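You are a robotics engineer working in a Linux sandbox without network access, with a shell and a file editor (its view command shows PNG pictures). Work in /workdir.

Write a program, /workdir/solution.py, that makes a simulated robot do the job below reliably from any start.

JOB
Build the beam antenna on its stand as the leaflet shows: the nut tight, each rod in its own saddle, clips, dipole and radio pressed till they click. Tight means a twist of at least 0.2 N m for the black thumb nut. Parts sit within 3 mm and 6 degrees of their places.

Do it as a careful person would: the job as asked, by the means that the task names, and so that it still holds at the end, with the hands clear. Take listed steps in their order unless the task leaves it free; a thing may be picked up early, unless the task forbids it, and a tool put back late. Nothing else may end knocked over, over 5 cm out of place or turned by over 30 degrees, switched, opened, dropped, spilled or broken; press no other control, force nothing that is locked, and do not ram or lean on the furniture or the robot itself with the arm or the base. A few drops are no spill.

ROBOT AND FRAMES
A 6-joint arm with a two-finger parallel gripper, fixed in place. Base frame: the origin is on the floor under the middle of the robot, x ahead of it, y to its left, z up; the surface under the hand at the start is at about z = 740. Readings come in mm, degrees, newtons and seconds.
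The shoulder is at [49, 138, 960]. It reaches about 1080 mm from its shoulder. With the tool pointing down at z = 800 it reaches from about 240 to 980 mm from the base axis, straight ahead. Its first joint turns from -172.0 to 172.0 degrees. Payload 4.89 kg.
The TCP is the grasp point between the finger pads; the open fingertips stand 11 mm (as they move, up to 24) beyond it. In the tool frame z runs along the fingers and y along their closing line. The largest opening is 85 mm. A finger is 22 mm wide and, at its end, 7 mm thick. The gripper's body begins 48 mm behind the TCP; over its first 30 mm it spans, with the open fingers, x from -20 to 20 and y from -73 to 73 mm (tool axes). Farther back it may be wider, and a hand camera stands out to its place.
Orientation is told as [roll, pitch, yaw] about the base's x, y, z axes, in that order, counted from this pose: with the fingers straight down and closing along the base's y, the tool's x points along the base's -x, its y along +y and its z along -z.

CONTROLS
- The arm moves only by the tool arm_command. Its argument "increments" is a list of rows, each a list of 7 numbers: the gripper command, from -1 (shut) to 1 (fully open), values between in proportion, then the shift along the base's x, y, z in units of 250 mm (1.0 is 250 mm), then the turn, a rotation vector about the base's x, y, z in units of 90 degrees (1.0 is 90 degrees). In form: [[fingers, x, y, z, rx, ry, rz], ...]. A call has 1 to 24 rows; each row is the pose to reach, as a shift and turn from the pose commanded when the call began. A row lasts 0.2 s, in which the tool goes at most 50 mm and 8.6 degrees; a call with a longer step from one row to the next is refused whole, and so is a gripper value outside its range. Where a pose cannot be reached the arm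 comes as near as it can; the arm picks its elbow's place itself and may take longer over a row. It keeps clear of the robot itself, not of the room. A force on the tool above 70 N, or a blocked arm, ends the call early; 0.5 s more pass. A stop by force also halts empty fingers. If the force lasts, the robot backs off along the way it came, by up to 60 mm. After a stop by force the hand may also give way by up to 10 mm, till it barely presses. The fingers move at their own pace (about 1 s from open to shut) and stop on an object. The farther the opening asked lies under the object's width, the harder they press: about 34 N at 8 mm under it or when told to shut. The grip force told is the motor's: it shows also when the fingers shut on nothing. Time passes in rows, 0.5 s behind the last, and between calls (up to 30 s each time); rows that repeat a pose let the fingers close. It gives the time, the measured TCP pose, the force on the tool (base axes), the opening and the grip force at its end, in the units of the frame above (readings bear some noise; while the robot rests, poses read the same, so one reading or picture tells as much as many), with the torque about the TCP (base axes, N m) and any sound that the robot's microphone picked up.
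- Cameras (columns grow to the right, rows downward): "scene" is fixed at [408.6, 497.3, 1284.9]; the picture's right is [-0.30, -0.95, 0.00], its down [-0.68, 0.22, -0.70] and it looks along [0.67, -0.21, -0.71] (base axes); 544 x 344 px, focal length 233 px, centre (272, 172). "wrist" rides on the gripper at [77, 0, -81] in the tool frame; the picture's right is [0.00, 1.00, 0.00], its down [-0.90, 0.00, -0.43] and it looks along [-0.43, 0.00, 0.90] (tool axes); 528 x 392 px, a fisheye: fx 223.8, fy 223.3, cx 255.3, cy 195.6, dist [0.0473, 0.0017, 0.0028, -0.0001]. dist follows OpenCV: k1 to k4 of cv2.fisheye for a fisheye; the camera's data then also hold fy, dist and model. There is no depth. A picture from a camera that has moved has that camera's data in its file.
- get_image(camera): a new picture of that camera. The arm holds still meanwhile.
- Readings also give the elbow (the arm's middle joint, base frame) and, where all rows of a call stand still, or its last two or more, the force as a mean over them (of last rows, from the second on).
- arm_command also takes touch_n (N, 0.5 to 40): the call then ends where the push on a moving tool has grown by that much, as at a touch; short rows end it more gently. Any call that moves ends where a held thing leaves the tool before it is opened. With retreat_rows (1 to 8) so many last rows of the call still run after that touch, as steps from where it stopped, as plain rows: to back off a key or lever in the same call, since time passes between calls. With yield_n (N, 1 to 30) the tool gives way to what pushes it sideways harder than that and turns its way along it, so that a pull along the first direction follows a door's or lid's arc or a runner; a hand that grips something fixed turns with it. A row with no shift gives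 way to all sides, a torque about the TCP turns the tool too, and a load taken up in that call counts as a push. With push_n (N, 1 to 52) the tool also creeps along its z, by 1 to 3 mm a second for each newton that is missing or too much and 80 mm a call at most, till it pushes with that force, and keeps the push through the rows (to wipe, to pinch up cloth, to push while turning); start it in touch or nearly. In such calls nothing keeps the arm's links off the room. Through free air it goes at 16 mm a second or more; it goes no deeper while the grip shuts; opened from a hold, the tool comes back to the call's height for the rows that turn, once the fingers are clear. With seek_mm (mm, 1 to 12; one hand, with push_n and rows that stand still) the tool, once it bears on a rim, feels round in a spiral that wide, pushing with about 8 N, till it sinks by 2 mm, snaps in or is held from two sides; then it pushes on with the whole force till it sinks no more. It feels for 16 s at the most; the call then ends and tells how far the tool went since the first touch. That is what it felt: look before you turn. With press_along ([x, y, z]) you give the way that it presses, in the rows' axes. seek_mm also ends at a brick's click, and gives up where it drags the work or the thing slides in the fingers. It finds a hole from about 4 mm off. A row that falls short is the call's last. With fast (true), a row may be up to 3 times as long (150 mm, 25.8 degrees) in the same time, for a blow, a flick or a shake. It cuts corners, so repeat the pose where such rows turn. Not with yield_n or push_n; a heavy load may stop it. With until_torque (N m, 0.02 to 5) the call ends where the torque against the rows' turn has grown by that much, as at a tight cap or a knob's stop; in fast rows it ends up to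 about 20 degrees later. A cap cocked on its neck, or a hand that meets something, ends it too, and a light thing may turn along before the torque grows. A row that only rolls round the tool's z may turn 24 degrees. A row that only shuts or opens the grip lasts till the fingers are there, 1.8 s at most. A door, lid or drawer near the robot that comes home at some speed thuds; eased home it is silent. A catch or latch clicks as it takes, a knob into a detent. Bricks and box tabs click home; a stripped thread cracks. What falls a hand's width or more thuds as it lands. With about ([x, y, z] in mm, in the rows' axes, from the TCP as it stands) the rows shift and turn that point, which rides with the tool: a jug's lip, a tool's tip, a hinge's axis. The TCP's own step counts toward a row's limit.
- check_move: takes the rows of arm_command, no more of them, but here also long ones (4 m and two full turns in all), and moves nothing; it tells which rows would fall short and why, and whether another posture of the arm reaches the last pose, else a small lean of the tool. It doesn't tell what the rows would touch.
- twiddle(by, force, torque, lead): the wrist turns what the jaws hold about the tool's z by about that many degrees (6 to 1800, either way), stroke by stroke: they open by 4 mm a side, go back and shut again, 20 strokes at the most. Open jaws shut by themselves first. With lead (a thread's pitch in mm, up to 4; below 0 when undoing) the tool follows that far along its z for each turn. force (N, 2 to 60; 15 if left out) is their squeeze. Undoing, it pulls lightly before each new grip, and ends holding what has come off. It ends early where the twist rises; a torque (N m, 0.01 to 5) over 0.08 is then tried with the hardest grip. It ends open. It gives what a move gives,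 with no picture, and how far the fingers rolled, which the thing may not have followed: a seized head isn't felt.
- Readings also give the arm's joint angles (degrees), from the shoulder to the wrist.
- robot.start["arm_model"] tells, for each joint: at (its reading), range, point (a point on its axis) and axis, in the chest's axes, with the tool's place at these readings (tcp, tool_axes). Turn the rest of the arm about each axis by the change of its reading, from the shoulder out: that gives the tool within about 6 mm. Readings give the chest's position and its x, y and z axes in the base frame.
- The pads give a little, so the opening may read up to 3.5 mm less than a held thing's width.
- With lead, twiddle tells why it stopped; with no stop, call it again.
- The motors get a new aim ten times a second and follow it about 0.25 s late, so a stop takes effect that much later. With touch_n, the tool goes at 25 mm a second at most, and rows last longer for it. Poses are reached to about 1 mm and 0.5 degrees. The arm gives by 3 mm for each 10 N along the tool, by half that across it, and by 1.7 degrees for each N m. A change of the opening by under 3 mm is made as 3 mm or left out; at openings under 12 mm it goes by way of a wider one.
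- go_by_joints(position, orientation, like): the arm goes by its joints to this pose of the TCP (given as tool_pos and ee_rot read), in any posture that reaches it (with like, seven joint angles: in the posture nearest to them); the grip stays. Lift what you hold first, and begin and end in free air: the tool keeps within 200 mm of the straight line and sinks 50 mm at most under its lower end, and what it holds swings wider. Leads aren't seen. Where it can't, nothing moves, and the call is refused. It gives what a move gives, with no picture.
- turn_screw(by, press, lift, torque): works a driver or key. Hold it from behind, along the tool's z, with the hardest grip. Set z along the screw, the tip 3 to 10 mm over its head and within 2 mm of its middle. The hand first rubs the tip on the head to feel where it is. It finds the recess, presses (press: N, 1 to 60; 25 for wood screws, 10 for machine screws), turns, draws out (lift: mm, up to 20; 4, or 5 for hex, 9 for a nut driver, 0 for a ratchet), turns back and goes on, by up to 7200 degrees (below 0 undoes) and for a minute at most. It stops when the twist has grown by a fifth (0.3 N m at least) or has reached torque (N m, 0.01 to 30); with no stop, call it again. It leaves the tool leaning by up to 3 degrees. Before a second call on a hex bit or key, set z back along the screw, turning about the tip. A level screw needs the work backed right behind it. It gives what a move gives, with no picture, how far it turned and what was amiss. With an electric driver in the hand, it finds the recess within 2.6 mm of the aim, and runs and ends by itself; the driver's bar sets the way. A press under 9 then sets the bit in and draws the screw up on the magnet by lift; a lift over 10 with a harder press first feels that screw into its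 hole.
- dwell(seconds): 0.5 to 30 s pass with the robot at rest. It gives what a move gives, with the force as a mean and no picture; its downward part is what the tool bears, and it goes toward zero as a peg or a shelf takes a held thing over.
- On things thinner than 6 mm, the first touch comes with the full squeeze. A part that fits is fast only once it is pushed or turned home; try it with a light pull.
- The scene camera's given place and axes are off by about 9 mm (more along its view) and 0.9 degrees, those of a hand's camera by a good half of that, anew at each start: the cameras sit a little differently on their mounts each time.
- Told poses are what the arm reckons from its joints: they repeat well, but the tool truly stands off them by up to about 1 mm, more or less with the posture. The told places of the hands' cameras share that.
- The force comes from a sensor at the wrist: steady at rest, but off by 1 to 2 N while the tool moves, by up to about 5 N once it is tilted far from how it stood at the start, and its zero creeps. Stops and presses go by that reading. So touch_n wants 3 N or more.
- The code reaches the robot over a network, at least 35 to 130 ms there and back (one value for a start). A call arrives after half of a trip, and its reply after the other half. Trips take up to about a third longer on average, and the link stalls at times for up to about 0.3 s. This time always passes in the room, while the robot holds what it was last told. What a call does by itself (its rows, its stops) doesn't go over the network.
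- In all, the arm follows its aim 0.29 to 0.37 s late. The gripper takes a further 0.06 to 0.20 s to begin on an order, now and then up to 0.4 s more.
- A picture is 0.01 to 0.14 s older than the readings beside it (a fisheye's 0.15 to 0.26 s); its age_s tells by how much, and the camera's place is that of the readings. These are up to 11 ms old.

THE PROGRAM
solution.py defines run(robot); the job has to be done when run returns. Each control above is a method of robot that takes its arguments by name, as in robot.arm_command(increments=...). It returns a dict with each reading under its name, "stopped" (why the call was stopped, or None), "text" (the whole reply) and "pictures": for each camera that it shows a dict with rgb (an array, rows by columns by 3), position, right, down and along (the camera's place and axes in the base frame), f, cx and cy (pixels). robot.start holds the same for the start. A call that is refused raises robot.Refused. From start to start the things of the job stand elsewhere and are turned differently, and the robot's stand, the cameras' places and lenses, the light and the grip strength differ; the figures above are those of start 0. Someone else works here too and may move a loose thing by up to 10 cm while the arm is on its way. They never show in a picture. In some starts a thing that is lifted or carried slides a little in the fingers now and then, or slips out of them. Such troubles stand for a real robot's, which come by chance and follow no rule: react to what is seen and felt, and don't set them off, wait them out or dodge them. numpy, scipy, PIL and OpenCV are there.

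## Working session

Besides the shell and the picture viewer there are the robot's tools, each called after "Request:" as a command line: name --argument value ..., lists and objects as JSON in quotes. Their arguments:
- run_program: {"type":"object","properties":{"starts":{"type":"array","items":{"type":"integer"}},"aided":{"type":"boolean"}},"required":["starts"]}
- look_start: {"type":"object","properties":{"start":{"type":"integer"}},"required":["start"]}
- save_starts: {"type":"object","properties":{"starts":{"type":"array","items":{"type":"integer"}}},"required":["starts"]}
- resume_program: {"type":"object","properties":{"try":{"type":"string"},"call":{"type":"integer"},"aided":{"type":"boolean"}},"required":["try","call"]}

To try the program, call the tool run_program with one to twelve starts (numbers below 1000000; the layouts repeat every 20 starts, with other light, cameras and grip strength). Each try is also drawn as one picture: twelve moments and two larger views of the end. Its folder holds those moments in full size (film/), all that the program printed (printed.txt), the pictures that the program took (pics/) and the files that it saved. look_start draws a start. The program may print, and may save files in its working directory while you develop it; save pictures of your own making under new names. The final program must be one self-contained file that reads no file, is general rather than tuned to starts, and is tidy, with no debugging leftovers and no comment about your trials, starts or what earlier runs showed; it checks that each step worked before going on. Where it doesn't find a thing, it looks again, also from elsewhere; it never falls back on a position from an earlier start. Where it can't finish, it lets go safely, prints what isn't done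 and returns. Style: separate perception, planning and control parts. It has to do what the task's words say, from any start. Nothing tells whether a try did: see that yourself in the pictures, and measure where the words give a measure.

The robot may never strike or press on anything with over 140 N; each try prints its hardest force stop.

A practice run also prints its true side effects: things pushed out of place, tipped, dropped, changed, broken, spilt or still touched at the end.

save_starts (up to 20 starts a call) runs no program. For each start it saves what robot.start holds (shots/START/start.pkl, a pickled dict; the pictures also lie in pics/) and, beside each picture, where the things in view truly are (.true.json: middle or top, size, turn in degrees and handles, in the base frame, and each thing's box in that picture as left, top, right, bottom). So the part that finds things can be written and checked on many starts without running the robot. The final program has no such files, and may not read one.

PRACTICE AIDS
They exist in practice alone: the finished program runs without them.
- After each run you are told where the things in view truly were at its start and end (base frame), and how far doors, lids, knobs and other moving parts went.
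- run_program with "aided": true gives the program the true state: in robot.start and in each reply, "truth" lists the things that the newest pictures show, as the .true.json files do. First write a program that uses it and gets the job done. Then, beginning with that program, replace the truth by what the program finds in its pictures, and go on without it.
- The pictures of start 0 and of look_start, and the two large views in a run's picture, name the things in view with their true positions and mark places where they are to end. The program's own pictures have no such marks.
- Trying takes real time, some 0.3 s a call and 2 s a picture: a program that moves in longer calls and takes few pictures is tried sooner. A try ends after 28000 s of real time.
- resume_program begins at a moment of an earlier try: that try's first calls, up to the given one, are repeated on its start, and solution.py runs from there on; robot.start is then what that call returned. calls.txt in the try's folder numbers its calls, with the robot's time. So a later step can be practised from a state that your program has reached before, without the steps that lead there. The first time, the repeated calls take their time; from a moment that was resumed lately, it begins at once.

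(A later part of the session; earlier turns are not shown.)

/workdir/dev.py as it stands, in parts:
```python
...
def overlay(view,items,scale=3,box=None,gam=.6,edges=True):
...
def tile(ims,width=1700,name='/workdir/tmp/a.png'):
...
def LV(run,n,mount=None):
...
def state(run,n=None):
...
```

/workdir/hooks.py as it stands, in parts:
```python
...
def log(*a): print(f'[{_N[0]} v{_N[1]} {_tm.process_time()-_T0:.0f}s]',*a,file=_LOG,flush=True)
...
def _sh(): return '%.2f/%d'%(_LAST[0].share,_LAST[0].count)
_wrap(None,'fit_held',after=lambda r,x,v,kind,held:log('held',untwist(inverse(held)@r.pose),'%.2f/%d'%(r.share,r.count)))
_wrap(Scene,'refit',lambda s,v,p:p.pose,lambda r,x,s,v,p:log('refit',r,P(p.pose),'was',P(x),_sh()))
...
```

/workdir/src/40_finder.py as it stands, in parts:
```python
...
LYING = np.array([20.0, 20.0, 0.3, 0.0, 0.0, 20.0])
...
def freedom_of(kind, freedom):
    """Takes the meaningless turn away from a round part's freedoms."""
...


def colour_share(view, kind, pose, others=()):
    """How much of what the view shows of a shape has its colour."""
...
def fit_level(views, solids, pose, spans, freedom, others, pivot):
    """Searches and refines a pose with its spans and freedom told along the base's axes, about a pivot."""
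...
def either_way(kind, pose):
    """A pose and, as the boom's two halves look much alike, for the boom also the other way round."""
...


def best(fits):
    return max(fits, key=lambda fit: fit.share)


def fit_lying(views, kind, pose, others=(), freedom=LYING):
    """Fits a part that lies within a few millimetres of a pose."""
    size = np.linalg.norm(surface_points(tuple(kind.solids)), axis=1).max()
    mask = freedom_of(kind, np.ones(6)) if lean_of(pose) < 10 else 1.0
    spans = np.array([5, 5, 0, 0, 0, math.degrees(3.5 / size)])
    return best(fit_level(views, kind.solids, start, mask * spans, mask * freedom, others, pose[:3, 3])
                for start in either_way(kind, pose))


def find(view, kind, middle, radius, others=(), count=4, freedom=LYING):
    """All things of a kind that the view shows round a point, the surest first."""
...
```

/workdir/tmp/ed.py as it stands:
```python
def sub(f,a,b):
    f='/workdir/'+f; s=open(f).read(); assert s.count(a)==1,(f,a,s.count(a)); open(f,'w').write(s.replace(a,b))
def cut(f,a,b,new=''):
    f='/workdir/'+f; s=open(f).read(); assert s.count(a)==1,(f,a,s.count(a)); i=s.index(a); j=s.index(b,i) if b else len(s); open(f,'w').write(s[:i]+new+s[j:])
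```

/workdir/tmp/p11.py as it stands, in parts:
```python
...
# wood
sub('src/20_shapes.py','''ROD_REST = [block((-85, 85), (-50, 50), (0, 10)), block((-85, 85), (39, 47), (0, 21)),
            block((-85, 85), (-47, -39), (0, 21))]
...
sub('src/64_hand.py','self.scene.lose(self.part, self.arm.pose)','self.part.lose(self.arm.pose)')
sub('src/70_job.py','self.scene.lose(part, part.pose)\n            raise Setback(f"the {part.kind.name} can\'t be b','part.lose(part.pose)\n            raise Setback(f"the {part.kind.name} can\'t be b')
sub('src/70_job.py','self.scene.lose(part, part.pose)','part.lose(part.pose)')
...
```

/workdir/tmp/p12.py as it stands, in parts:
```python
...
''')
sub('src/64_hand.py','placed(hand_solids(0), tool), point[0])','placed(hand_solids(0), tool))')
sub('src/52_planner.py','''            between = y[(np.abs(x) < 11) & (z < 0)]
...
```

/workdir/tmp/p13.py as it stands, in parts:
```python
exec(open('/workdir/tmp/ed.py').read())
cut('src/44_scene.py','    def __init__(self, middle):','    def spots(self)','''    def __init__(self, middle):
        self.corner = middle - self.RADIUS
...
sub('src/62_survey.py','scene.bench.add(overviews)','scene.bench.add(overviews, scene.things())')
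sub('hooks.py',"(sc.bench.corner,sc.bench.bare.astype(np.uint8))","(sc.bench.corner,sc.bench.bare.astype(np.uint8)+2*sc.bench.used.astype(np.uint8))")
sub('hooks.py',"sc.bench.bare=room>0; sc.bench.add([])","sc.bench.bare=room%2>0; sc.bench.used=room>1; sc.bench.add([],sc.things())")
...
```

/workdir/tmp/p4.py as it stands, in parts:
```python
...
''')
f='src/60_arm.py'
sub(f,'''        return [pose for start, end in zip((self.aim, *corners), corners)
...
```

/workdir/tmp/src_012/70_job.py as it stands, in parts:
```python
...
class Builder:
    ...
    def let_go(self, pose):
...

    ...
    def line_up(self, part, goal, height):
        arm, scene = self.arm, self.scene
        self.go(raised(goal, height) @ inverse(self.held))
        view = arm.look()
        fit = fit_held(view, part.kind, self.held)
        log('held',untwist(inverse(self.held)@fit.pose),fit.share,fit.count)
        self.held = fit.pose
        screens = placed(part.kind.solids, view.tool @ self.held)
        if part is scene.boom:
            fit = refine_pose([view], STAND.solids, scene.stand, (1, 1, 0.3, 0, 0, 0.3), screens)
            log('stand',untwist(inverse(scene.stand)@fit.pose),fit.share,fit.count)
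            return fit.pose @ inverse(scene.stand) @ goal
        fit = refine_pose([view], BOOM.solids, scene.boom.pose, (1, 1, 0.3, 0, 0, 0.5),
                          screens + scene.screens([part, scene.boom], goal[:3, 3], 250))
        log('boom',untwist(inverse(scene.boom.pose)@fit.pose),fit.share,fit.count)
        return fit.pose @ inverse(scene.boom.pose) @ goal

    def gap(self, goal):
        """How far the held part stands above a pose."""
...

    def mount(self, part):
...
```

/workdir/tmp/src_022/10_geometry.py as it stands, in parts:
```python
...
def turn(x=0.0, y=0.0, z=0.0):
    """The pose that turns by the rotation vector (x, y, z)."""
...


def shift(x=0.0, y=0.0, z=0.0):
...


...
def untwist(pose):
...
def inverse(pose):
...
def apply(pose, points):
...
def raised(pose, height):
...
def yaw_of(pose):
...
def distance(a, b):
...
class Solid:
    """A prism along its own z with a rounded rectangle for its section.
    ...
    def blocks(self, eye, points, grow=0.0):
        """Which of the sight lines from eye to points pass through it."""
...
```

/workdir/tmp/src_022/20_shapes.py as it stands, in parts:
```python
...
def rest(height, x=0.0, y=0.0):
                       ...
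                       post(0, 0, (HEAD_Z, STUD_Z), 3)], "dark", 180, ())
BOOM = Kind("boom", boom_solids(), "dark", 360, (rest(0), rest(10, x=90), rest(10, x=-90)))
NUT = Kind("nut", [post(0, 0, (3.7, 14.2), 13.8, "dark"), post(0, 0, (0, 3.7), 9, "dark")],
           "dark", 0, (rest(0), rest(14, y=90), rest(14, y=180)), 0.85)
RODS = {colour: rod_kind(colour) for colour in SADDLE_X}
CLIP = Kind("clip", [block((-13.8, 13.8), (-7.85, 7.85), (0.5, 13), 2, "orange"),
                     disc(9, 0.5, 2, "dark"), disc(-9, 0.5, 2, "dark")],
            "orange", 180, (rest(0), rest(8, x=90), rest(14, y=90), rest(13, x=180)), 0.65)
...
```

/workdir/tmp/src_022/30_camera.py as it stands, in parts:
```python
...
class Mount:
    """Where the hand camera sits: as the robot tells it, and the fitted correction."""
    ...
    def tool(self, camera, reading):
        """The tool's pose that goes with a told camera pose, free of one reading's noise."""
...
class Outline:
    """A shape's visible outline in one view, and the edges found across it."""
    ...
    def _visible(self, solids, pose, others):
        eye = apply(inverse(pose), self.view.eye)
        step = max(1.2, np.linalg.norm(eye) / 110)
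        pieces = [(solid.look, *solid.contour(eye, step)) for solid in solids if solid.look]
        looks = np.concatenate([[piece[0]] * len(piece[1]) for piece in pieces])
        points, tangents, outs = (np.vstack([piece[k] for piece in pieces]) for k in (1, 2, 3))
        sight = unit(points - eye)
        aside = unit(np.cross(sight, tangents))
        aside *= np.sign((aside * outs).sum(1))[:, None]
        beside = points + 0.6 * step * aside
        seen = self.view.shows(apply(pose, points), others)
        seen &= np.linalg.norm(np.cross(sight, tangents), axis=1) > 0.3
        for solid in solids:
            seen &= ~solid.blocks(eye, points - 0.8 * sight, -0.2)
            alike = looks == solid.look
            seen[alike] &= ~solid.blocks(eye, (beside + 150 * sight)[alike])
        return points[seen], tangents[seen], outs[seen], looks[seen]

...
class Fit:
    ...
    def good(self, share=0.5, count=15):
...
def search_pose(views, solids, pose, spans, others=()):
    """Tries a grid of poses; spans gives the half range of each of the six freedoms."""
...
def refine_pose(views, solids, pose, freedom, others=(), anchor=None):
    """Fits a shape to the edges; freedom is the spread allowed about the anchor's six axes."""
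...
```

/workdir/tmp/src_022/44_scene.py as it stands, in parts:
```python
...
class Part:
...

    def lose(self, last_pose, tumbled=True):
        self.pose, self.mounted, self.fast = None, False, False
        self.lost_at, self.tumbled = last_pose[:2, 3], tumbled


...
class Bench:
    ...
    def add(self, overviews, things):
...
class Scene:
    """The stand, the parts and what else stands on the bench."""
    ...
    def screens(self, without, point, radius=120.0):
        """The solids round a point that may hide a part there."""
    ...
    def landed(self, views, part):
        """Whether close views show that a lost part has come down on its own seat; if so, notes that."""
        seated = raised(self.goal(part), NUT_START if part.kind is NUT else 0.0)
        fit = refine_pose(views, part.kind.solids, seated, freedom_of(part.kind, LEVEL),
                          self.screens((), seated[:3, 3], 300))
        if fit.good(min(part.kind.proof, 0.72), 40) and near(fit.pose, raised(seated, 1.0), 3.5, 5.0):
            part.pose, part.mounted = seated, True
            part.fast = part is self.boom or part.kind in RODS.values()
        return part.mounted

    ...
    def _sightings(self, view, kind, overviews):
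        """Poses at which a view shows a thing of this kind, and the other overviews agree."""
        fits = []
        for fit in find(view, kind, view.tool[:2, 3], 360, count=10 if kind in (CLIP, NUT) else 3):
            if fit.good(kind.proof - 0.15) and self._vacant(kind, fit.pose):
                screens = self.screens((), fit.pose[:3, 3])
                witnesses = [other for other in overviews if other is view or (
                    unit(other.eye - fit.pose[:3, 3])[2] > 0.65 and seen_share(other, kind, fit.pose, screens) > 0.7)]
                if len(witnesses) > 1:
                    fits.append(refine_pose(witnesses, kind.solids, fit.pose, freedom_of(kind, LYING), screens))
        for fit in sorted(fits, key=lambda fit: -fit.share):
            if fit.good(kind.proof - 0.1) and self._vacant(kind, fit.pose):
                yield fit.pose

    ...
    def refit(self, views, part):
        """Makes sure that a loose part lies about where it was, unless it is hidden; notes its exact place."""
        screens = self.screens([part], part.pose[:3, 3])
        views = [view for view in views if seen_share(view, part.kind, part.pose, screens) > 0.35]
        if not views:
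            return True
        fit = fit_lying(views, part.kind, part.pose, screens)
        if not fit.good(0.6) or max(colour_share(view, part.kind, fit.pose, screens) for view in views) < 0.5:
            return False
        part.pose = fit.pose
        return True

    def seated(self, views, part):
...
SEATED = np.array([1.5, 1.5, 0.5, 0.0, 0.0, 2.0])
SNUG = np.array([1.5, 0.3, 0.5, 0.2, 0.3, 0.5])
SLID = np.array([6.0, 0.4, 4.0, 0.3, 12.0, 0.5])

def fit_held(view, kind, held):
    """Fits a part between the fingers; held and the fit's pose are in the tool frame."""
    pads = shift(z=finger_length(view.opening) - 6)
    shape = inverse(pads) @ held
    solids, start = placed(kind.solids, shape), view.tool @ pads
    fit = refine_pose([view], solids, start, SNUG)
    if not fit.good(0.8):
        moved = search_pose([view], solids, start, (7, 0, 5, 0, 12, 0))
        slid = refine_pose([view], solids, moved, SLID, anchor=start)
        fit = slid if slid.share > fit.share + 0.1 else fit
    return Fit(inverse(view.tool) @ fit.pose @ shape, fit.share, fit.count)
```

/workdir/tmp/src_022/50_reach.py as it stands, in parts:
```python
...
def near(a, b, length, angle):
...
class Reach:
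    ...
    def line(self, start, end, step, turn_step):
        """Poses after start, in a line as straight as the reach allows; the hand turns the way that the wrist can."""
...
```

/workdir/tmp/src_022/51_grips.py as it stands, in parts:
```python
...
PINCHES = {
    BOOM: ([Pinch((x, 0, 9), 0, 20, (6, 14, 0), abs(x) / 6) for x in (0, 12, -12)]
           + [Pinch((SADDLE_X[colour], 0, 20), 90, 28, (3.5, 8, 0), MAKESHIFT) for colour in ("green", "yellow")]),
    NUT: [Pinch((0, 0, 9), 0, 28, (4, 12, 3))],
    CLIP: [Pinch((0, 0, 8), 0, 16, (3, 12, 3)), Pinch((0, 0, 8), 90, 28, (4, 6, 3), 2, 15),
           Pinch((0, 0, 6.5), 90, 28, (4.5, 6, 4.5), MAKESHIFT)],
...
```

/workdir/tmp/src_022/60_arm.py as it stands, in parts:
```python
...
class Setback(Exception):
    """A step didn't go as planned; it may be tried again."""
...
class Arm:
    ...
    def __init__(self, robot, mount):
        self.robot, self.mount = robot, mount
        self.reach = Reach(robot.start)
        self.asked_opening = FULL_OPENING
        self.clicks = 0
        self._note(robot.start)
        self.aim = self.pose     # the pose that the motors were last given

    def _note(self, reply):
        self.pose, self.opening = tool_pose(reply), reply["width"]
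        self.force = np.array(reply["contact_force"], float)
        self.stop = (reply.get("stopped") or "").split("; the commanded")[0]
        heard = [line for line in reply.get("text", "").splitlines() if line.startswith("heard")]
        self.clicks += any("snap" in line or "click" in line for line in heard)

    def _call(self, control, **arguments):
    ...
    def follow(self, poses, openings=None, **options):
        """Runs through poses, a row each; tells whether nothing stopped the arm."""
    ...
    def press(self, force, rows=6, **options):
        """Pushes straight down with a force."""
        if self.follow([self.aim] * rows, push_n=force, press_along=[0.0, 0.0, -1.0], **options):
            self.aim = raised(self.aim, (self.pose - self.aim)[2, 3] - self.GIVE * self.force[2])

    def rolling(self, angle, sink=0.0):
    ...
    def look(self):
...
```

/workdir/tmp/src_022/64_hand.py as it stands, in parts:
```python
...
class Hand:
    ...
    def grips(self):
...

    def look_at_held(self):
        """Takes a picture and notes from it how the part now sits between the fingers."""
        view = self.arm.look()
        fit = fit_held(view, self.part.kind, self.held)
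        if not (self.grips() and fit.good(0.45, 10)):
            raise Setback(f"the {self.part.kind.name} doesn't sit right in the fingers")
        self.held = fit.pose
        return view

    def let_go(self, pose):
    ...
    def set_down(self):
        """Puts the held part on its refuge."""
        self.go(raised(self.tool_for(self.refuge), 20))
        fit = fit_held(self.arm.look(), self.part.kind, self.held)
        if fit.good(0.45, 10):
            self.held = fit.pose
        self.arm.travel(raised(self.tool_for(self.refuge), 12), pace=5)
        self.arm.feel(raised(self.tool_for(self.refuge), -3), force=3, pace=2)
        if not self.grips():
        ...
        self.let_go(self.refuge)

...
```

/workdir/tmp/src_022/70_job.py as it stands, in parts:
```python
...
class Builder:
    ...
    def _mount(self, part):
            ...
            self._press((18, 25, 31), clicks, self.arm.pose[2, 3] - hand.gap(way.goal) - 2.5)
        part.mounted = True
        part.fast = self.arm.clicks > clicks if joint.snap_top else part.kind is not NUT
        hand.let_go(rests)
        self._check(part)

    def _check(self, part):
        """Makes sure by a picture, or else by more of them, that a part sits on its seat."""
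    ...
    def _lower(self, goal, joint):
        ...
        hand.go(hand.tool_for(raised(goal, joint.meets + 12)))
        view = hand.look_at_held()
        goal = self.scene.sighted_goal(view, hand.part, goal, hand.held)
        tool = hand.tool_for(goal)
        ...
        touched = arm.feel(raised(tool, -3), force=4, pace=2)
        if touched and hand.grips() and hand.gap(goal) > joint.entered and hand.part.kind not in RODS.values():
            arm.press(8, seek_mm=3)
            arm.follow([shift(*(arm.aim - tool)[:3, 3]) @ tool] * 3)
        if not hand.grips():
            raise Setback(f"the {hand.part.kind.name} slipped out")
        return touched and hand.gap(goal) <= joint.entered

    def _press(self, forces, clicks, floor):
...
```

```bash
cd /workdir; python3 - <<'E'
exec(open('tmp/ed.py').read())
sub('src/40_finder.py','''def best(fits):
    return max(fits, key=lambda fit: fit.share)


''','')
sub('src/40_finder.py','''    return best(fit_level(views, kind.solids, start, mask * spans, mask * freedom, others, pose[:3, 3])
                for start in either_way(kind, pose))
''','''    fits = [fit_level(views, kind.solids, start, mask * spans, mask * freedom, others, pose[:3, 3])
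            for start in either_way(kind, pose)]
    return max(fits, key=lambda fit: fit.share)
''')
sub('src/44_scene.py','''                    fits.append(refine_pose(witnesses, kind.solids, fit.pose, freedom_of(kind, LYING), screens))
''','''                    fits += [refine_pose(witnesses, kind.solids, pose, freedom_of(kind, LYING), screens)
                             for pose in either_way(kind, fit.pose)]
''')
sub('src/44_scene.py','''        if not fit.good(0.6) or max(colour_share(view, part.kind, fit.pose, screens) for view in views) < 0.5:
            return False
        part.pose = fit.pose
        return True
''','''        there = (fit.good(0.6) and near(fit.pose, part.pose, 15.0, 45.0)
                 and max(colour_share(view, part.kind, fit.pose, screens) for view in views) >= 0.5)
        if there:
            part.pose = fit.pose
        return there
''')
# backdrop
sub('src/30_camera.py','''            seen[alike] &= ~solid.blocks(eye, (beside + 150 * sight)[alike])
        return''','''            seen[alike] &= ~solid.blocks(eye, behind[alike])
        for solid in others:
            alike = looks == solid.look
            seen[alike] &= ~solid.blocks(self.view.eye, apply(pose, behind[alike]), 1.0)
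        return''')
sub('src/30_camera.py','''        beside = points + 0.6 * step * aside
''','''        behind = points + 0.6 * step * aside + 150 * sight
''')
sub('src/44_scene.py','''def fit_held(view, kind, held):''','''def fit_held(view, kind, held, others):''')
sub('src/44_scene.py','''    fit = refine_pose([view], solids, start, SNUG)
    if not fit.good(0.8):
        moved = search_pose([view], solids, start, (7, 0, 5, 0, 12, 0))
        slid = refine_pose([view], solids, moved, SLID, anchor=start)
''','''    fit = refine_pose([view], solids, start, SNUG, others)
    if not fit.good(0.8):
        moved = search_pose([view], solids, start, (7, 0, 5, 0, 12, 0), others)
        slid = refine_pose([view], solids, moved, SLID, others, anchor=start)
''')
sub('src/64_hand.py','''    def look_at_held(self):
        """Takes a picture and notes from it how the part now sits between the fingers."""
        view = self.arm.look()
        fit = fit_held(view, self.part.kind, self.held)
        if not (self.grips() and fit.good(0.45, 10)):
            raise Setback(f"the {self.part.kind.name} doesn't sit right in the fingers")
        self.held = fit.pose
        return view
''','''    def refit(self, view):
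        """Notes from a view how the part now sits between the fingers; tells whether it is seen there."""
        fit = fit_held(view, self.part.kind, self.held, self.scene.screens([self.part], view.tool[:3, 3], 200))
        if fit.good(0.45, 10):
            self.held = fit.pose
        return fit.good(0.45, 10)
''')
sub('src/64_hand.py','''        fit = fit_held(self.arm.look(), self.part.kind, self.held)
        if fit.good(0.45, 10):
            self.held = fit.pose
''','''        self.refit(self.arm.look())
''')
sub('src/70_job.py','''        view = hand.look_at_held()
''','''        view = arm.look()
        if not (hand.grips() and hand.refit(view)):
            raise Setback(f"the {hand.part.kind.name} doesn't sit right in the fingers")
''')
sub('hooks.py',"lambda r,x,v,kind,held:","lambda r,x,v,kind,held,o:")
E
grep -n "def near" -A6 src/*.py
cat > tmp/t_held.py <<'E'
import re,glob,sys
exec(open('/workdir/dev.py').read())
new=Outline._visible
def old(self,solids,pose,others): return new(self,solids,pose,[Solid(s.pose,s.half,s.radius) for s in others])
for run in sys.argv[1:]:
    lines=open(glob.glob(f'/workdir/runs/{run}*/log.txt')[0]).read().split('\n'); out=[]
    states=sorted(int(f.split('_')[-1][:-4]) for f in glob.glob(f'/workdir/runs/{run}*/state_*.txt'))
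    seen=set()
    for l in lines:
        m=re.match(r'\[(\d+) v(\d+) .*?\] seated ([a-z ]+) (True|False)',l)
        if not m or m.group(2) in seen: continue
        seen.add(m.group(2))
        c,n,name=int(m.group(1)),int(m.group(2)),m.group(3)
        nx=[s for s in states if s>=c]
        if not nx: continue
        sc=state(run,nx[0]); ps=[p for p in sc.parts if p.kind.name==name and p.mounted]
        if not ps: continue
        p=ps[-1]; v=LV(run,n); r=[]
        for f in (old,new):
            Outline._visible=f
            fit=refine_pose([v],p.kind.solids,p.pose,freedom_of(p.kind,SEATED),sc.screens([p],p.pose[:3,3],250)); r.append(fit)
        if r[0].count!=r[1].count: out.append('%s %.2f/%d>%.2f/%d d%.2f'%(name,r[0].share,r[0].count,r[1].share,r[1].count,distance(r[0].pose,r[1].pose)))
    print(run,'; '.join(out))
E
OMP_NUM_THREADS=1 python3 tmp/t_held.py 023_start120 023_start121 023_start125 023_start128
```

```text
src/50_reach.py:12:def near(a, b, length, angle):
src/50_reach.py-13-    off = untwist(inverse(a) @ b)
src/50_reach.py-14-    return np.linalg.norm(off[:3]) <= length and np.linalg.norm(off[3:]) <= angle
src/50_reach.py-15-
src/50_reach.py-16-
src/50_reach.py-17-class Reach:
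src/50_reach.py-18-    """The limits that the arm's length and its wrist set to the hand."""
023_start120 boom 0.88/256>1.00/180 d0.08; nut 0.96/64>1.00/28 d0.14; nut 0.95/64>1.00/19 d0.15
023_start121 boom 0.84/248>0.97/188 d0.06; nut 0.94/66>1.00/27 d0.16; nut 0.93/64>1.00/14 d0.25
023_start125 boom 0.84/212>0.98/156 d0.02; nut 0.84/64>1.00/22 d0.38; nut 0.91/64>1.00/8 d0.46
023_start128 boom 0.86/212>0.97/153 d0.02; nut 0.84/66>0.96/25 d0.02; nut 0.98/64>1.00/11 d0.28
```

```bash
cd /workdir; python3 - <<'E'
exec(open('tmp/ed.py').read())
sub('src/30_camera.py','''            alike = looks == solid.look
            seen[alike] &= ~solid.blocks(self.view.eye, apply(pose, behind[alike]), 1.0)
''','''            if solid.look != "dark" and solid.look in looks:
                alike = looks == solid.look
                seen[alike] &= ~solid.blocks(self.view.eye, apply(pose, behind[alike]), 1.0)
''')
E
OMP_NUM_THREADS=1 python3 tmp/t_held.py 023_start120 023_start121 023_start125 023_start128
grep -E "way|held" runs/023_start120/log.txt | sed -n '/^\[32[0-9] /,/^\[38/p' | cut -c1-200; cat src/51_grips.py src/52_planner.py src/50_reach.py
```

```text
023_start120 
023_start121 
023_start125 
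023_start128 
[324 v72 55s] way (0, 0, 8) 0 open 32.0 back 50.0 [530.49 393.36 769.13  27.55   0.  ] > [670.42 292.99 847.31  89.86   0.  ]
[332 v74 55s] held [  0.65  -0.3    2.38  -0.03 -10.27   0.12] 0.85/39
[335 v75 56s] held [-0.64  0.11 -2.4   0.03 10.98 -0.04] 1.00/28
[339 v75 56s] way (0, 0, 8) 0 open 32.0 back 50.0 [530.27 393.29 769.08  26.49   0.  ] > [670.42 292.99 847.31  89.86   0.  ]
[347 v77 56s] held [-0.3  -0.25  3.12  0.03 -6.82  0.01] 0.93/42
[350 v78 56s] held [-0.27  0.11 -2.61  0.01  8.72 -0.07] 1.00/43
[354 v78 56s] way (0, 0, 8) 0 open 32.0 back 50.0 [530.12 393.42 769.05  26.33   0.  ] > [670.42 292.99 847.31  89.86   0.  ]
[362 v80 56s] held [  0.17  -0.09   2.98  -0.02 -10.     0.03] 0.85/48
[365 v81 57s] held [ 0.02  0.06 -3.14  0.    7.7  -0.02] 1.00/28
[369 v81 57s] way (0, 0, 8) 0 open 32.0 back 50.0 [530.07 393.22 769.02  26.23   0.  ] > [670.42 292.99 847.31  89.86   0.  ]
[377 v83 57s] held [ 0.65 -0.06  0.06 -0.    0.    0.08] 0.76/39
[385 v84 57s] way (0, 0, 8) 90 open 44.0 back 50.0 [510.95 463.32 767.42  16.92   0.  ] > [670.29 238.99 845.6   -0.14   0.  ]

# ----------------------------------------------------------------------------
# Planning: how the parts can be gripped.
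# ----------------------------------------------------------------------------

@dataclass(frozen=True)
class Pinch:
    """A pair of faces by which a part can be taken."""
    point: tuple
    closing: float           # 0 closes along the part's y, 90 along its x
    width: float
    depths: tuple            # how far past the point the fingertips may go: down, sideways and up
    cost: float = 0.0
    swing: float = 180.0     # the hand may come from so far round the closing line

    def tool(self, flip, tilt):
        """The tool's pose in the part's frame, swung by tilt about the closing line.

        The fingertips stop short of the sides that they point to, for on these the part may stand.
        """
        way = np.array([math.sin(math.radians(tilt)), math.cos(math.radians(tilt))])
        depths = np.array([self.depths[1], self.depths[0 if way[1] > 0 else 2]]) - 11 * np.abs(way[::-1])
        facing = np.abs(way) > 0.45
        tip = np.sign(way) * depths if facing.all() else way * depths[facing] / np.abs(way[facing])
        return (shift(*self.point) @ turn(z=self.closing + flip) @ DOWN @ shift(tip[0], 0, tip[1])
                @ turn(y=tilt) @ shift(z=-finger_length(self.width)))


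MAKESHIFT = 5.0              # a pinch that costs so much serves only to shift a part or turn it over
PINCHES = {
    BOOM: ([Pinch((x, 0, 9), 0, 20, (6, 14, 0), abs(x) / 6) for x in (0, 12, -12)]
           + [Pinch((SADDLE_X[colour], 0, 20), 90, 28, (3.5, 8, 0), MAKESHIFT) for colour in ("green", "yellow")]),
    NUT: [Pinch((0, 0, 9), 0, 28, (4, 12, 3))],
    CLIP: [Pinch((0, 0, 8), 0, 16, (3, 12, 3)), Pinch((0, 0, 8), 90, 28, (4, 6, 3), 2, 15),
           Pinch((0, 0, 6.5), 90, 28, (4.5, 6, 4.5), MAKESHIFT)],
    DIPOLE: ([Pinch((0, 0, 11), 90, 34, (6, 12, 6))]
             + [Pinch((x, 0, 10), 0, 28, (8, 6, 8), MAKESHIFT) for x in (11, -11)]),
    RADIO: [Pinch((0, 0, 24), 0, 20, (7, 8, 10)), Pinch((0, 0, 36), 0, 20, (8, 8, 3), MAKESHIFT),
            Pinch((0, 0, 8), 0, 20, (3, 8, 10), MAKESHIFT)],
    **{rod: [Pinch((0, side * y, 0), 90, width, (4, 14, 4), cost) for side in (1, -1) for y, width, cost in
             ((23.5, 12, 0), (30, 12, 2), (16, 12, MAKESHIFT), (8, 12, MAKESHIFT), (48, 6, MAKESHIFT + 3))]
       for rod in RODS.values()},
}


def boxed(columns, low, high):
    """Those of the points, given as three rows, that lie in a box."""
    inside = (columns > low[:, None]) & (columns < high[:, None])
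    return columns[:, inside[0] & inside[1] & inside[2]]


class Clutter:
    """All that stands in the way, as points."""

    def __init__(self, things):
        self.points = points_of(things)
        self._columns = np.ascontiguousarray(self.points.T)

    def room(self, solids, poses, enough=12.0):
        """The least gap that solids leave to the clutter at these poses, up to `enough`."""
        middles = np.array([solid.pose[:3, 3] for solid in solids])
        spans = np.array([np.abs(solid.pose[:3, :3]) @ solid.half for solid in solids])
        lows, highs, least = middles - spans, middles + spans, enough
        for pose in poses:
            local = boxed(pose[:3, :3].T @ (self._columns - pose[:3, 3:]), lows.min(0) - least, highs.max(0) + least)
            for solid, low, high in zip(solids, lows, highs) if local.size else ():
                close = boxed(local, low - least, high + least)
                if close.size:
                    least = min(least, solid.gap(close.T).min())
                if least < 0:
                    return least
        return least


@lru_cache(maxsize=None)
def grips_of(kind, swing, makeshift=False):
    """(pinch, the tool in the part's frame) for the grips that are swung no further than this."""
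    part = Clutter([(kind.solids, shift())])
    grips = [(pinch, pinch.tool(flip, tilt)) for pinch in PINCHES[kind] if makeshift or pinch.cost < MAKESHIFT
             for flip in (0, 180) for tilt in range(-165, 181, 15) if abs(tilt) <= min(swing, pinch.swing)]
    return [(pinch, grip) for pinch, grip in grips if part.room(hand_solids(pinch.width + 4), [grip]) > 1.0]


# ----------------------------------------------------------------------------
# Planning: picks, paths and parking places.
# ----------------------------------------------------------------------------

NUT_STROKE = 76.0            # longer strokes would sweep the fingers into the saddles


@dataclass
class Transfer:
    """How a part goes from where it lies to a goal."""
    pinch: Pinch
    grip: np.ndarray         # the tool in the part's frame
    source: np.ndarray       # the part's pose, or one of its lookalikes
    opening: float           # the fingers' opening as they come in
    back: float              # the hand comes in along its axis from so far back
    cost: float
    goal: np.ndarray = None


@dataclass
class Drag:
    """How the hand drags a part along the bench."""
    landing: np.ndarray      # here the open hand comes down,
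    start: np.ndarray        # here it shuts,
    end: np.ndarray          # and here it lets go
    width: float


def backed(tool, length):
    return tool @ shift(z=-length)


class Planner:
    """Chooses grips and ways that the arm can manage without touching anything."""

    LOOK_BACK = 50.0         # the hand looks at a part from so far behind its grip
    LET_GO = 7.0             # it opens by so much to let go
    SLANT = 64.0             # and slants by so much at most

    def __init__(self, reach, scene):
        self.reach, self.scene = reach, scene
        self.shunned = []    # the tool's poses at which a grip has failed

    def _arm_fits(self, clutter, tool):
        """Whether the arm reaches a pose with its wrist clear of the bench and all on it."""
        if slant(tool) > self.SLANT or not self.reach.allows(tool):
            return False
        if slant(tool) < 20:
            return True
        wrist, solids = self.reach.wrist(tool), self.reach.wrist_solids()
        leans_out = tool[:2, 2] @ unit(tool[:2, 3]) < -0.3
        return (lowest(solids, wrist) > BENCH_Z + 25 and clutter.room(solids, [wrist]) > 10
                and (not leans_out or self.scene.bench.open_at(placed(hand_solids(0), tool) + placed(solids, wrist))))

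    def hand_room(self, clutter, tool, width, opening):
        """The least gap round the hand as it comes in along its axis and shuts."""
        way = [backed(tool, length) for length in (0, 12, 25, self.LOOK_BACK)]
        if not (self._arm_fits(clutter, tool) and self._arm_fits(clutter, way[-1])
                and min(lowest(hand_solids(gap), tool) for gap in (width, opening)) > BENCH_Z + 1.0):
            return -1.0
        room = clutter.room(hand_solids(opening), way)
        return min(room, clutter.room(hand_solids(width), [tool])) if room > 0 else room

    def awkwardness(self, tool):
        """Favours an upright hand, and a wrist near its middle, which keeps the camera on the robot's side."""
        return (self.reach.posture(tool)[1] / 90) ** 2 + slant(tool) / 8

    def _way_out(self, clutter, tool, solids):
        """How far the hand must draw back with these solids till the way up is clear; None if it never is."""
        for back in (self.LOOK_BACK, 80.0, 110.0, 140.0):
            door = backed(tool, back)
            way = [backed(tool, length) for length in np.arange(25, back, 15)]
            if not self._arm_fits(clutter, door) or clutter.room(solids, way) < 2:
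                return None
            if clutter.room(solids, [raised(door, height) for height in range(0, 100, 15)]) >= 4:
                return back
        return None

    def picks(self, kind, pose, clutter, grips, least=2.0):
        """Yields the ways to take a part that lies at a pose, as transfers without a goal."""
        for source, (pinch, grip) in itertools.product(lookalikes(kind, pose), grips):
            tool = source @ grip
            for spare in (16.0, 9.0):
                opening = pinch.width + spare
                room = self.hand_room(clutter, tool, pinch.width, opening)
                back = room >= least and self._way_out(
                    clutter, tool, hand_solids(opening) + placed(kind.solids, inverse(grip)))
                if back:
                    cost = (pinch.cost + self.awkwardness(tool) + 6 / room + 8 / spare
                            + 10 * sum(near(tool, old, 6, 10) for old in self.shunned))
                    yield Transfer(pinch, grip, source, opening, back, cost)
                    break

    def _transfer(self, picks, goals, clutter):
        """The best of the picks by which a part can be brought to one of the goals, or None."""
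        best = None
        for way in sorted(picks, key=lambda way: way.cost):
            for goal in goals if best is None or way.cost < best.cost else ():
                tool, width = goal @ way.grip, way.pinch.width
                room = self.hand_room(clutter, tool, width, width + self.LET_GO)
                cost = way.cost + self.awkwardness(tool) + 6 / max(room, 1e-3)
                descent = [raised(tool, height) for height in range(20, 100, 15)]
                if room >= 0.5 and (best is None or cost < best.cost) and clutter.room(hand_solids(width), descent) > 2:
                    best = replace(way, goal=goal, cost=cost)
        return best

    def mounting(self, part, swing):
        """The way to bring a part straight to its seat, with the grip swung no further than this; else None."""
        goal, clutter = self.scene.goal(part), Clutter(self.scene.things([part]))
        goals = lookalikes(part.kind, goal)
        if part.kind is NUT:
            goals, swing = [goal @ turn(z=yaw + NUT_STROKE / 2) for yaw in (0, 180)], 0
        return self._transfer(self.picks(part.kind, part.pose, clutter, grips_of(part.kind, swing)), goals, clutter)

    def can_let_go(self, clutter, kind, tool, width):
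        """Whether the hand may go to a pose with a part and open there; the nut it must hold straight."""
        straight = kind is not NUT or slant(tool) < 4
        return straight and self.hand_room(clutter, tool, width, width + self.LET_GO) >= 0

    def nut_grip(self, seat, yaw):
        """The tool's pose round the seated nut, turned by yaw from straight across the boom."""
        return min((seat @ turn(z=yaw) @ grip for _, grip in grips_of(NUT, 0)), key=self.awkwardness)

    def pushing(self, part, height):
        """The tool's pose with the shut fingertips on top of a seated part, or None."""
        clutter = Clutter(self.scene.things([part]))
        top = self.scene.goal(part) @ shift(z=height)
        tools = [top @ turn(z=yaw) @ DOWN @ turn(y=tilt) @ shift(11 * np.sign(tilt), 0, -finger_length(0))
                 for tilt in (0, 15, -15, 30, -30) for yaw in (0, 90, 180, 270)]
        return min((tool for tool in tools if self.hand_room(clutter, tool, 0.0, 0.0) >= 1),
                   key=self.awkwardness, default=None)

    def shut_in(self):
        """The loose parts that couldn't be taken in their turn, with the earlier ones mounted."""
        scene, found = self.scene, []
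        for turn_number, part in enumerate(scene.parts):
            if not part.mounted and part.pose is not None and part is not scene.boom:
                earlier = scene.parts[:turn_number]
                clutter = Clutter(scene.things([part, *earlier]) + [(p.kind.solids, scene.goal(p)) for p in earlier])
                if not any(self.picks(part.kind, part.pose, clutter, next_grips(part.kind, part.pose), least=3.0)):
                    found.append(part)
        return found

    def _free_places(self, part, rest):
        """Places on the bare bench, the nearest first: for each, the poses in which a part is easy to take."""
        scene, kind = self.scene, part.kind
        clutter = Clutter(scene.things([part]) + [(p.kind.solids, scene.goal(p)) for p in scene.parts])
        crowd = cKDTree(clutter.points[:, :2])
        outline = surface_points(tuple(kind.solids))[::7]
        tried = [np.full(2, np.inf)]
        for spot in sorted(scene.bench.spots(), key=lambda spot: np.linalg.norm(spot - part.pose[:2, 3])):
            if np.linalg.norm(tried - spot, axis=1).min() < 45:
                continue
            poses = [upright(*spot, BENCH_Z, heading(part.pose) + yaw) @ rest for yaw in range(0, 360, 45)]
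            poses = [pose for pose in poses for points in [apply(pose, outline)[:, :2]]
                     if scene.bench.room(points).min() > 20 and crowd.query(points)[0].min() > 32]
            if poses:
                tried.append(spot)
                yield [pose for pose in poses if any(self.picks(kind, pose, clutter, next_grips(kind, pose), 8.0))]

    def parking(self, part):
        """The way to bring a part to a free place on the bench, as upright as may be; else None."""
        kind, clutter = part.kind, Clutter(self.scene.things([part]))
        for grips in (next_grips(kind, part.pose), grips_of(kind, 180, True)):
            picks = list(self.picks(kind, part.pose, clutter, grips))
            for rest in kind.rests:
                fitting = [way for way in picks if slant(rest @ way.grip) < self.SLANT]
                for poses in itertools.islice(self._free_places(part, rest), 10 if fitting else 0):
                    way = self._transfer(fitting, poses, clutter)
                    if way:
                        return way
        return None

    def _hand_fits(self, clutter, tool, solids):
        return (self._arm_fits(clutter, tool) and lowest(solids, tool) > BENCH_Z + 1
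                and clutter.room(solids, [tool], 2) > 1)

    def _snatches(self, part, itself, clutter):
        """Yields (tool, width) for the ways to have the fingers round a part, however it is turned to them."""
        middle = middle_of(part.kind, part.pose)
        far = max(itself.points - middle, key=np.linalg.norm)
        spots = [middle + share * far for share in ((0, 0.7, -0.7) if size_of(part.kind) > 30 else (0,))]
        for spot, yaw, tilt, height, past in itertools.product(
                spots, range(0, 360, 30), (0, 20, -20, 40, -40, 52, -52, 60, -60), (2, 6), (6, 0)):
            tips = hand_at(*spot[:2], max(spot[2] - 12, BENCH_Z) + height, yaw)
            tips = tips @ shift(past * np.sign(tilt), 0, -11 * abs(math.sin(math.radians(tilt)))) @ turn(y=tilt)
            x, y, z = apply(inverse(tips), itself.points).T
            between = y[(np.abs(x) < 11) & (z < 0)]
            if len(between) >= 12 and np.ptp(between) < 55 and z[np.abs(x) < 11].min() < -5.5:
                width = np.ptp(between)
                tool = tips @ shift(0, between.min() + width / 2, -finger_length(width))
                if self._hand_fits(clutter, tool, hand_solids(width + self.LET_GO)):
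                    yield tool, width

    def dragging(self, part):
        """The way to drag a part that can't be taken properly furthest into the open; else None."""
        clutter, itself = Clutter(self.scene.things([part])), Clutter([(part.kind.solids, part.pose)])
        crowd, points = cKDTree(clutter.points[:, :2]), itself.points[::25]

        @lru_cache(maxsize=None)
        def openness(step):
            return np.minimum(crowd.query((points + step)[:, :2], k=200)[0].mean(1), 65).mean()

        best, most = None, openness((0, 0, 0)) + 2
        snatches = sorted(self._snatches(part, itself, clutter), key=lambda it: it[1] / 4 + self.awkwardness(it[0]))
        for tool, width in snatches[:20]:
            hand = hand_solids(width + self.LET_GO)
            from_above = (self._way_out(clutter, tool, hand) == self.LOOK_BACK
                          and self.hand_room(clutter, tool, width, width + self.LET_GO) > 1)
            for yaw in range(0, 360, 30):
                ends = [shift(*length * turn(z=yaw)[:3, 0]) @ tool for length in range(10, 170, 10)]
                way_in = [backed(tool, length) for length in (16, 8)] if from_above else ends
                for end in ends if itself.room(hand, [*way_in, tool], 2) > 1.5 else ():
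                    step = (end - tool)[:3, 3]
                    if not (self._hand_fits(clutter, end, hand)
                            and clutter.room(part.kind.solids, [shift(*step + 3 * UP) @ part.pose], 2) > 0
                            and self.scene.bench.under(points + step + 30 * unit(step)).all()):
                        break
                    worth = openness(tuple(step.round())) - 0.03 * np.linalg.norm(step) - 0.1 * width
                    if worth > most and self._way_out(clutter, end, hand) == self.LOOK_BACK:
                        best, most = Drag(tool if from_above else end, tool, end, width), worth
        return best

    def route(self, start, end, solids, clutter):
        """Corners of a way up, across and down on which the solids, riding on the tool, keep clear."""
        floor = BENCH_Z + 170 if max(slant(start), slant(end)) > 20 else BENCH_Z
        for height in np.arange(max(start[2, 3], end[2, 3], floor), BENCH_Z + 330, 12.0):
            over_start, over_end = (self.reach.within(raised(pose, height - pose[2, 3])) for pose in (start, end))
            across = self.reach.line(over_start, over_end, 14.0, 6.0)
            if lowest(solids, over_start) > BENCH_Z + 12 and clutter.room(solids, across) >= 12:
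                break
        return over_start, over_end, end


def next_grips(kind, pose):
    """The grips that bring a part nearer to its seat: from above if it is upright, else those that turn it."""
    swing = max(15 * round(lean_of(pose) / 15) - 30, 0)
    return grips_of(kind, swing, swing > 0)

# ----------------------------------------------------------------------------
# Planning: where the hand can go.
# ----------------------------------------------------------------------------

DOWN = turn(y=180)           # the tool's axes with the fingers straight down


def hand_at(x, y, z, yaw=0.0):
    return upright(x, y, z, yaw) @ DOWN


def near(a, b, length, angle):
    off = untwist(inverse(a) @ b)
    return np.linalg.norm(off[:3]) <= length and np.linalg.norm(off[3:]) <= angle


class Reach:
    """The limits that the arm's length and its wrist set to the hand."""

    def __init__(self, start):
        model = start["arm_model"]
        points = np.array(model["point"]) + start["chest position"]
        across = np.array(model["axis"][1])
        flat = points - np.outer((points - points[0]) @ across, across)
        self.shoulder = points[0]
        self.side = (points[6] - points[0]) @ across
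        self.length = np.linalg.norm(flat[3] - flat[1]) + np.linalg.norm(flat[4] - flat[3])
        self.link = abs((points[6] - points[5]) @ unit(model["axis"][5]))
        self.hand = abs((np.array(model["tcp"]) + start["chest position"] - points[5]) @ unit(model["axis"][6]))
        self.roll_limit = model["range"][6][1]

    def wrist(self, pose):
        """The wrist's frame for a tool pose: x along its link, y along the arm's level axes."""
        middle = pose[:3, 3] - self.hand * pose[:3, 2]
        x, y, _ = middle - self.shoulder
        swing = math.atan2(y, x) - math.asin(min(self.side / math.hypot(x, y), 1.0))
        across = np.array([-math.sin(swing), math.cos(swing), 0.0])
        link = unit(np.cross(pose[:3, 2], across))
        frame = shift(*middle)
        frame[:3, :3] = np.c_[link, across, np.cross(link, across)]
        return frame

    def wrist_solids(self):
        return [block((-self.link - 50, 50), (-self.side - 55, 50), (-50, 50))]

    def posture(self, pose):
        """The first joint's angle, the wrist's roll, and how far the arm is stretched (1 at most)."""
        wrist = self.wrist(pose)
        link = wrist[:3, 0]
        roll = math.atan2(-pose[:3, 0] @ np.cross(pose[:3, 2], link), -pose[:3, 0] @ link)
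        stretch = np.linalg.norm(apply(wrist, (-self.link, -self.side, 0)) - self.shoulder) / self.length
        return heading(wrist), math.degrees(roll), stretch

    def allows(self, pose):
        _, roll, stretch = self.posture(pose)
        return abs(roll) < self.roll_limit - 12 and 0.35 < stretch < 0.992

    def within(self, pose, stretch=0.996):
        """A pose, drawn towards the robot as far as the arm's length asks."""
        while self.posture(pose)[2] > stretch:
            pose = shift(*-2 * unit(self.wrist(pose)[:2, 3])) @ pose
        return pose

    def line(self, start, end, step, turn_step):
        """Poses after start, in a line as straight as the reach allows; the hand turns the way that the wrist can."""
        (swing, roll, _), (end_swing, end_roll, _) = self.posture(start), self.posture(end)
        guess = (end_swing - end_roll) - (swing - roll)
        spin = guess + wrap(heading(end) - heading(start) - guess)
        lean = untwist(inverse(start) @ turn(z=-spin) @ end)[3:]
        count = math.ceil(max(distance(start, end) / step, math.hypot(spin, *lean) / turn_step, 1))
        poses = []
        for share in np.arange(1, count + 1) / count:
            pose = turn(z=share * spin) @ start @ turn(*share * lean)
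            pose[:3, 3] = start[:3, 3] + share * (end - start)[:3, 3]
            poses.append(self.within(pose))
        if max(map(distance, [start, *poses], poses)) > 48:
            return self.line(start, end, 0.8 * step, 0.8 * turn_step)
        return poses


def heading(tool):
    """The hand's yaw, told by its closing line, which stays nearly level."""
    return math.degrees(math.atan2(-tool[0, 1], tool[1, 1]))


def slant(tool):
    """How far the fingers are from pointing straight down."""
    return 180 - lean_of(tool)
```

```bash
cd /workdir; cat > tmp/t_h2.py <<'E'
exec(open('/workdir/dev.py').read())
run='023_start120'
sc=state(run,324); p=[q for q in sc.parts if q.kind is CLIP and not q.mounted][0]
ims=[]
for n in (74,77,80,83):
    v=LV(run,n)
    for flip in (0,):
        held=inverse(PINCHES[CLIP][0].tool(flip,0))
        oth=sc.screens([p],v.tool[:3,3],200)
        for o in ((),oth):
            f=fit_held(v,CLIP,held,o); print(n,len(o),untwist(inverse(held)@f.pose),'%.2f/%d'%(f.share,f.count))
        ims.append(overlay(v,[(CLIP.solids,v.tool@f.pose)],8))
tile(ims)
# boom both ways in the survey
import re
for run in sorted(glob.glob('/workdir/runs/023*'))+sorted(glob.glob('/workdir/runs/01[89]*')):
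    r=os.path.basename(run)
    m=Mount(); last=LV(r,12); m.error=last.mount.error
    vs=[LV(r,n,m) for n in (1,2,3,4)]
    s0=state(r,30); sc=Scene(); sc.stand=s0.stand
    out=[]
    for v in vs:
        fs=find(v,BOOM,v.tool[:2,3],360,count=3)
        for f in fs[:1]:
            g=refine_pose([v],BOOM.solids,f.pose@turn(z=180),LYING)
            out.append('%d:%.2f(%.2f)'%(yaw_of(f.pose),f.share,g.share))
    got=next((q for v in vs for q in sc._sightings(v,BOOM,vs)),None)
    print(r,None if got is None else round(yaw_of(got)),*out)
E
OMP_NUM_THREADS=1 python3 tmp/t_h2.py
```

```text
74 0 [-0.42 -0.33  3.25 -0.02 -8.33  0.12] 0.85/40
74 52 [ 0.31 -0.08  0.05 -0.   -0.    0.03] 1.00/20
77 0 [-1.04 -0.26  2.86  0.03 -6.46  0.01] 0.91/42
77 52 [-0.42 -0.1  -0.07 -0.    0.01 -0.02] 1.00/29
80 0 [-0.76 -0.09  3.39 -0.02 -3.1   0.02] 0.81/35
80 52 [ 0.46 -0.04 -0.01 -0.    0.01  0.03] 1.00/20
83 0 [-0.05 -0.08 -0.01 -0.01  0.    0.09] 0.69/31
83 52 [-0.05 -0.08  0.   -0.01 -0.    0.09] 1.00/21
023_start120 -81 -81:0.95(0.68) -81:0.99(0.75) -81:0.99(0.77)
023_start121 -92 87:0.61(0.39) -92:1.00(0.74) -92:0.90(0.67) 87:0.61(0.41)
023_start122 -92 -91:1.00(0.93) -91:0.98(0.73)
023_start123 -91 -91:0.99(0.77) -91:1.00(0.76) -91:0.89(0.62) -91:0.98(0.77)
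023_start124 -102 -101:1.00(0.74) -101:0.97(0.70) 78:0.60(0.41)
023_start125 -90 89:1.00(0.95) -90:0.93(0.63) 89:0.56(0.38)
023_start126 -98 -98:1.00(0.73) -98:0.97(0.69)
023_start127 -91 -90:1.00(0.75) -90:0.97(0.72) -90:0.97(0.75)
023_start128 -91 88:0.72(0.46) -91:1.00(0.76) -91:0.97(0.68) 88:0.64(0.43)
023_start129 -82 -82:1.00(0.76) -82:0.99(0.73) 98:0.61(0.48)
023_start130 -90 -90:0.94(0.71) -89:0.98(0.76) -89:0.99(0.76)
023_start131 -84 -83:0.98(0.71) -83:0.99(0.70) -83:0.90(0.73) -83:0.98(0.72)
018_start100 -81 -81:0.99(0.71) -81:0.96(0.74) -81:0.99(0.76)
018_start103 -91 -91:0.98(0.76) -91:0.97(0.75) -91:0.90(0.65) -91:0.97(0.77)
018_start105 -90 -90:0.99(0.74) -90:0.98(0.71) 89:0.58(0.38)
018_start106 -98 -98:1.00(0.72) -98:0.95(0.69)
018_start107 -91 -90:0.98(0.71) -90:0.99(0.74) 89:0.59(0.38)
018_start111 -84 -83:0.99(0.74) -83:0.98(0.74) -83:0.92(0.74) -83:0.97(0.74)
019_start101 -92 87:0.56(0.33) -92:0.99(0.73) -92:0.91(0.59) 87:0.60(0.41)
019_start102 -92 -91:1.00(0.85) -91:0.98(0.74)
019_start104 -102 -101:1.00(0.73) -101:0.94(0.68) 78:0.60(0.41)
019_start108 -91 88:0.62(0.43) -91:0.99(0.77) -91:0.92(0.64) 88:0.63(0.42)
019_start109 -82 -82:0.98(0.75) -82:0.97(0.74) 97:0.62(0.46)
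019_start110 -90 -90:0.92(0.71) -89:1.00(0.78) -89:0.98(0.77)
```

```bash
cd /workdir; python3 - <<'E'
exec(open('tmp/ed.py').read())
sub('src/20_shapes.py','''(rest(0), rest(10, x=90), rest(10, x=-90)))''','''(rest(0), rest(10, x=90), rest(10, x=-90)), 0.9)''')
sub('src/60_arm.py','''        heard = [line for line in reply.get("text", "").splitlines() if line.startswith("heard")]
        self.clicks += any("snap" in line or "click" in line for line in heard)
''','''        heard = " ".join(line for line in reply.get("text", "").splitlines() if line.startswith("heard"))
        self.clicks += heard.count("snap") + heard.count("click") - heard.count("pop")
''')
sub('src/60_arm.py','''        self.clicks = 0
''','''        self.clicks = 0          # the parts heard to click home, less those heard to pop out again
''')
sub('src/60_arm.py','''            self.aim = raised(self.aim, (self.pose - self.aim)[2, 3] - self.GIVE * self.force[2])
''','''            self.aim = raised(self.pose, -self.GIVE * self.force[2])
''')
sub('src/70_job.py','''        part.mounted = True
        part.fast = self.arm.clicks > clicks if joint.snap_top else part.kind is not NUT
        hand.let_go(rests)
        self._check(part)
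''','''        part.mounted = True
        hand.let_go(rests)
        part.fast = self.arm.clicks > clicks if joint.snap_top else part.kind is not NUT
        self._check(part)
''')
sub('src/70_job.py','''        if touched and hand.grips() and hand.gap(goal) > joint.entered and hand.part.kind not in RODS.values():
            arm.press(8, seek_mm=3)
            arm.follow([shift(*(arm.aim - tool)[:3, 3]) @ tool] * 3)
        if not hand.grips():
            raise Setback(f"the {hand.part.kind.name} slipped out")
        return touched and hand.gap(goal) <= joint.entered
''','''
        def stuck():
            return touched and hand.grips() and hand.gap(goal) > joint.entered

        if stuck() and joint.snap_top:
            arm.press(7, rows=5)
        if stuck() and hand.part.kind not in RODS.values():
            arm.press(8, seek_mm=3)
            arm.follow([shift(*(arm.aim - tool)[:3, 3]) @ tool] * 3)
        if not hand.grips():
            raise Setback(f"the {hand.part.kind.name} slipped out")
        return touched and not stuck()
''')
E
./build.sh tmp/none.py
```

```text
2274 solution.py
```

```bash
cd /workdir; python3 - <<'E'
exec(open('tmp/ed.py').read())
sub('src/70_job.py','''        part.mounted = True
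        hand.let_go(rests)
        part.fast = self.arm.clicks > clicks if joint.snap_top else part.kind is not NUT
''','''        part.sit()
        hand.let_go(rests)
        if joint.snap_top:
            part.fast = self.arm.clicks > clicks
''')
sub('src/44_scene.py','''    def lose(self, last_pose''','''    def sit(self):
        """Notes that it sits on its seat; the boom and the rods need no more than that."""
        self.mounted, self.fast = True, self.kind is BOOM or self.kind in RODS.values()

    def lose(self, last_pose''')
sub('src/44_scene.py','''            part.pose, part.mounted = seated, True
            part.fast = part is self.boom or part.kind in RODS.values()
''','''            part.pose = seated
            part.sit()
''')
E
./build.sh tmp/none.py; cp -r src tmp/src_024
```

```text
2279 solution.py
```

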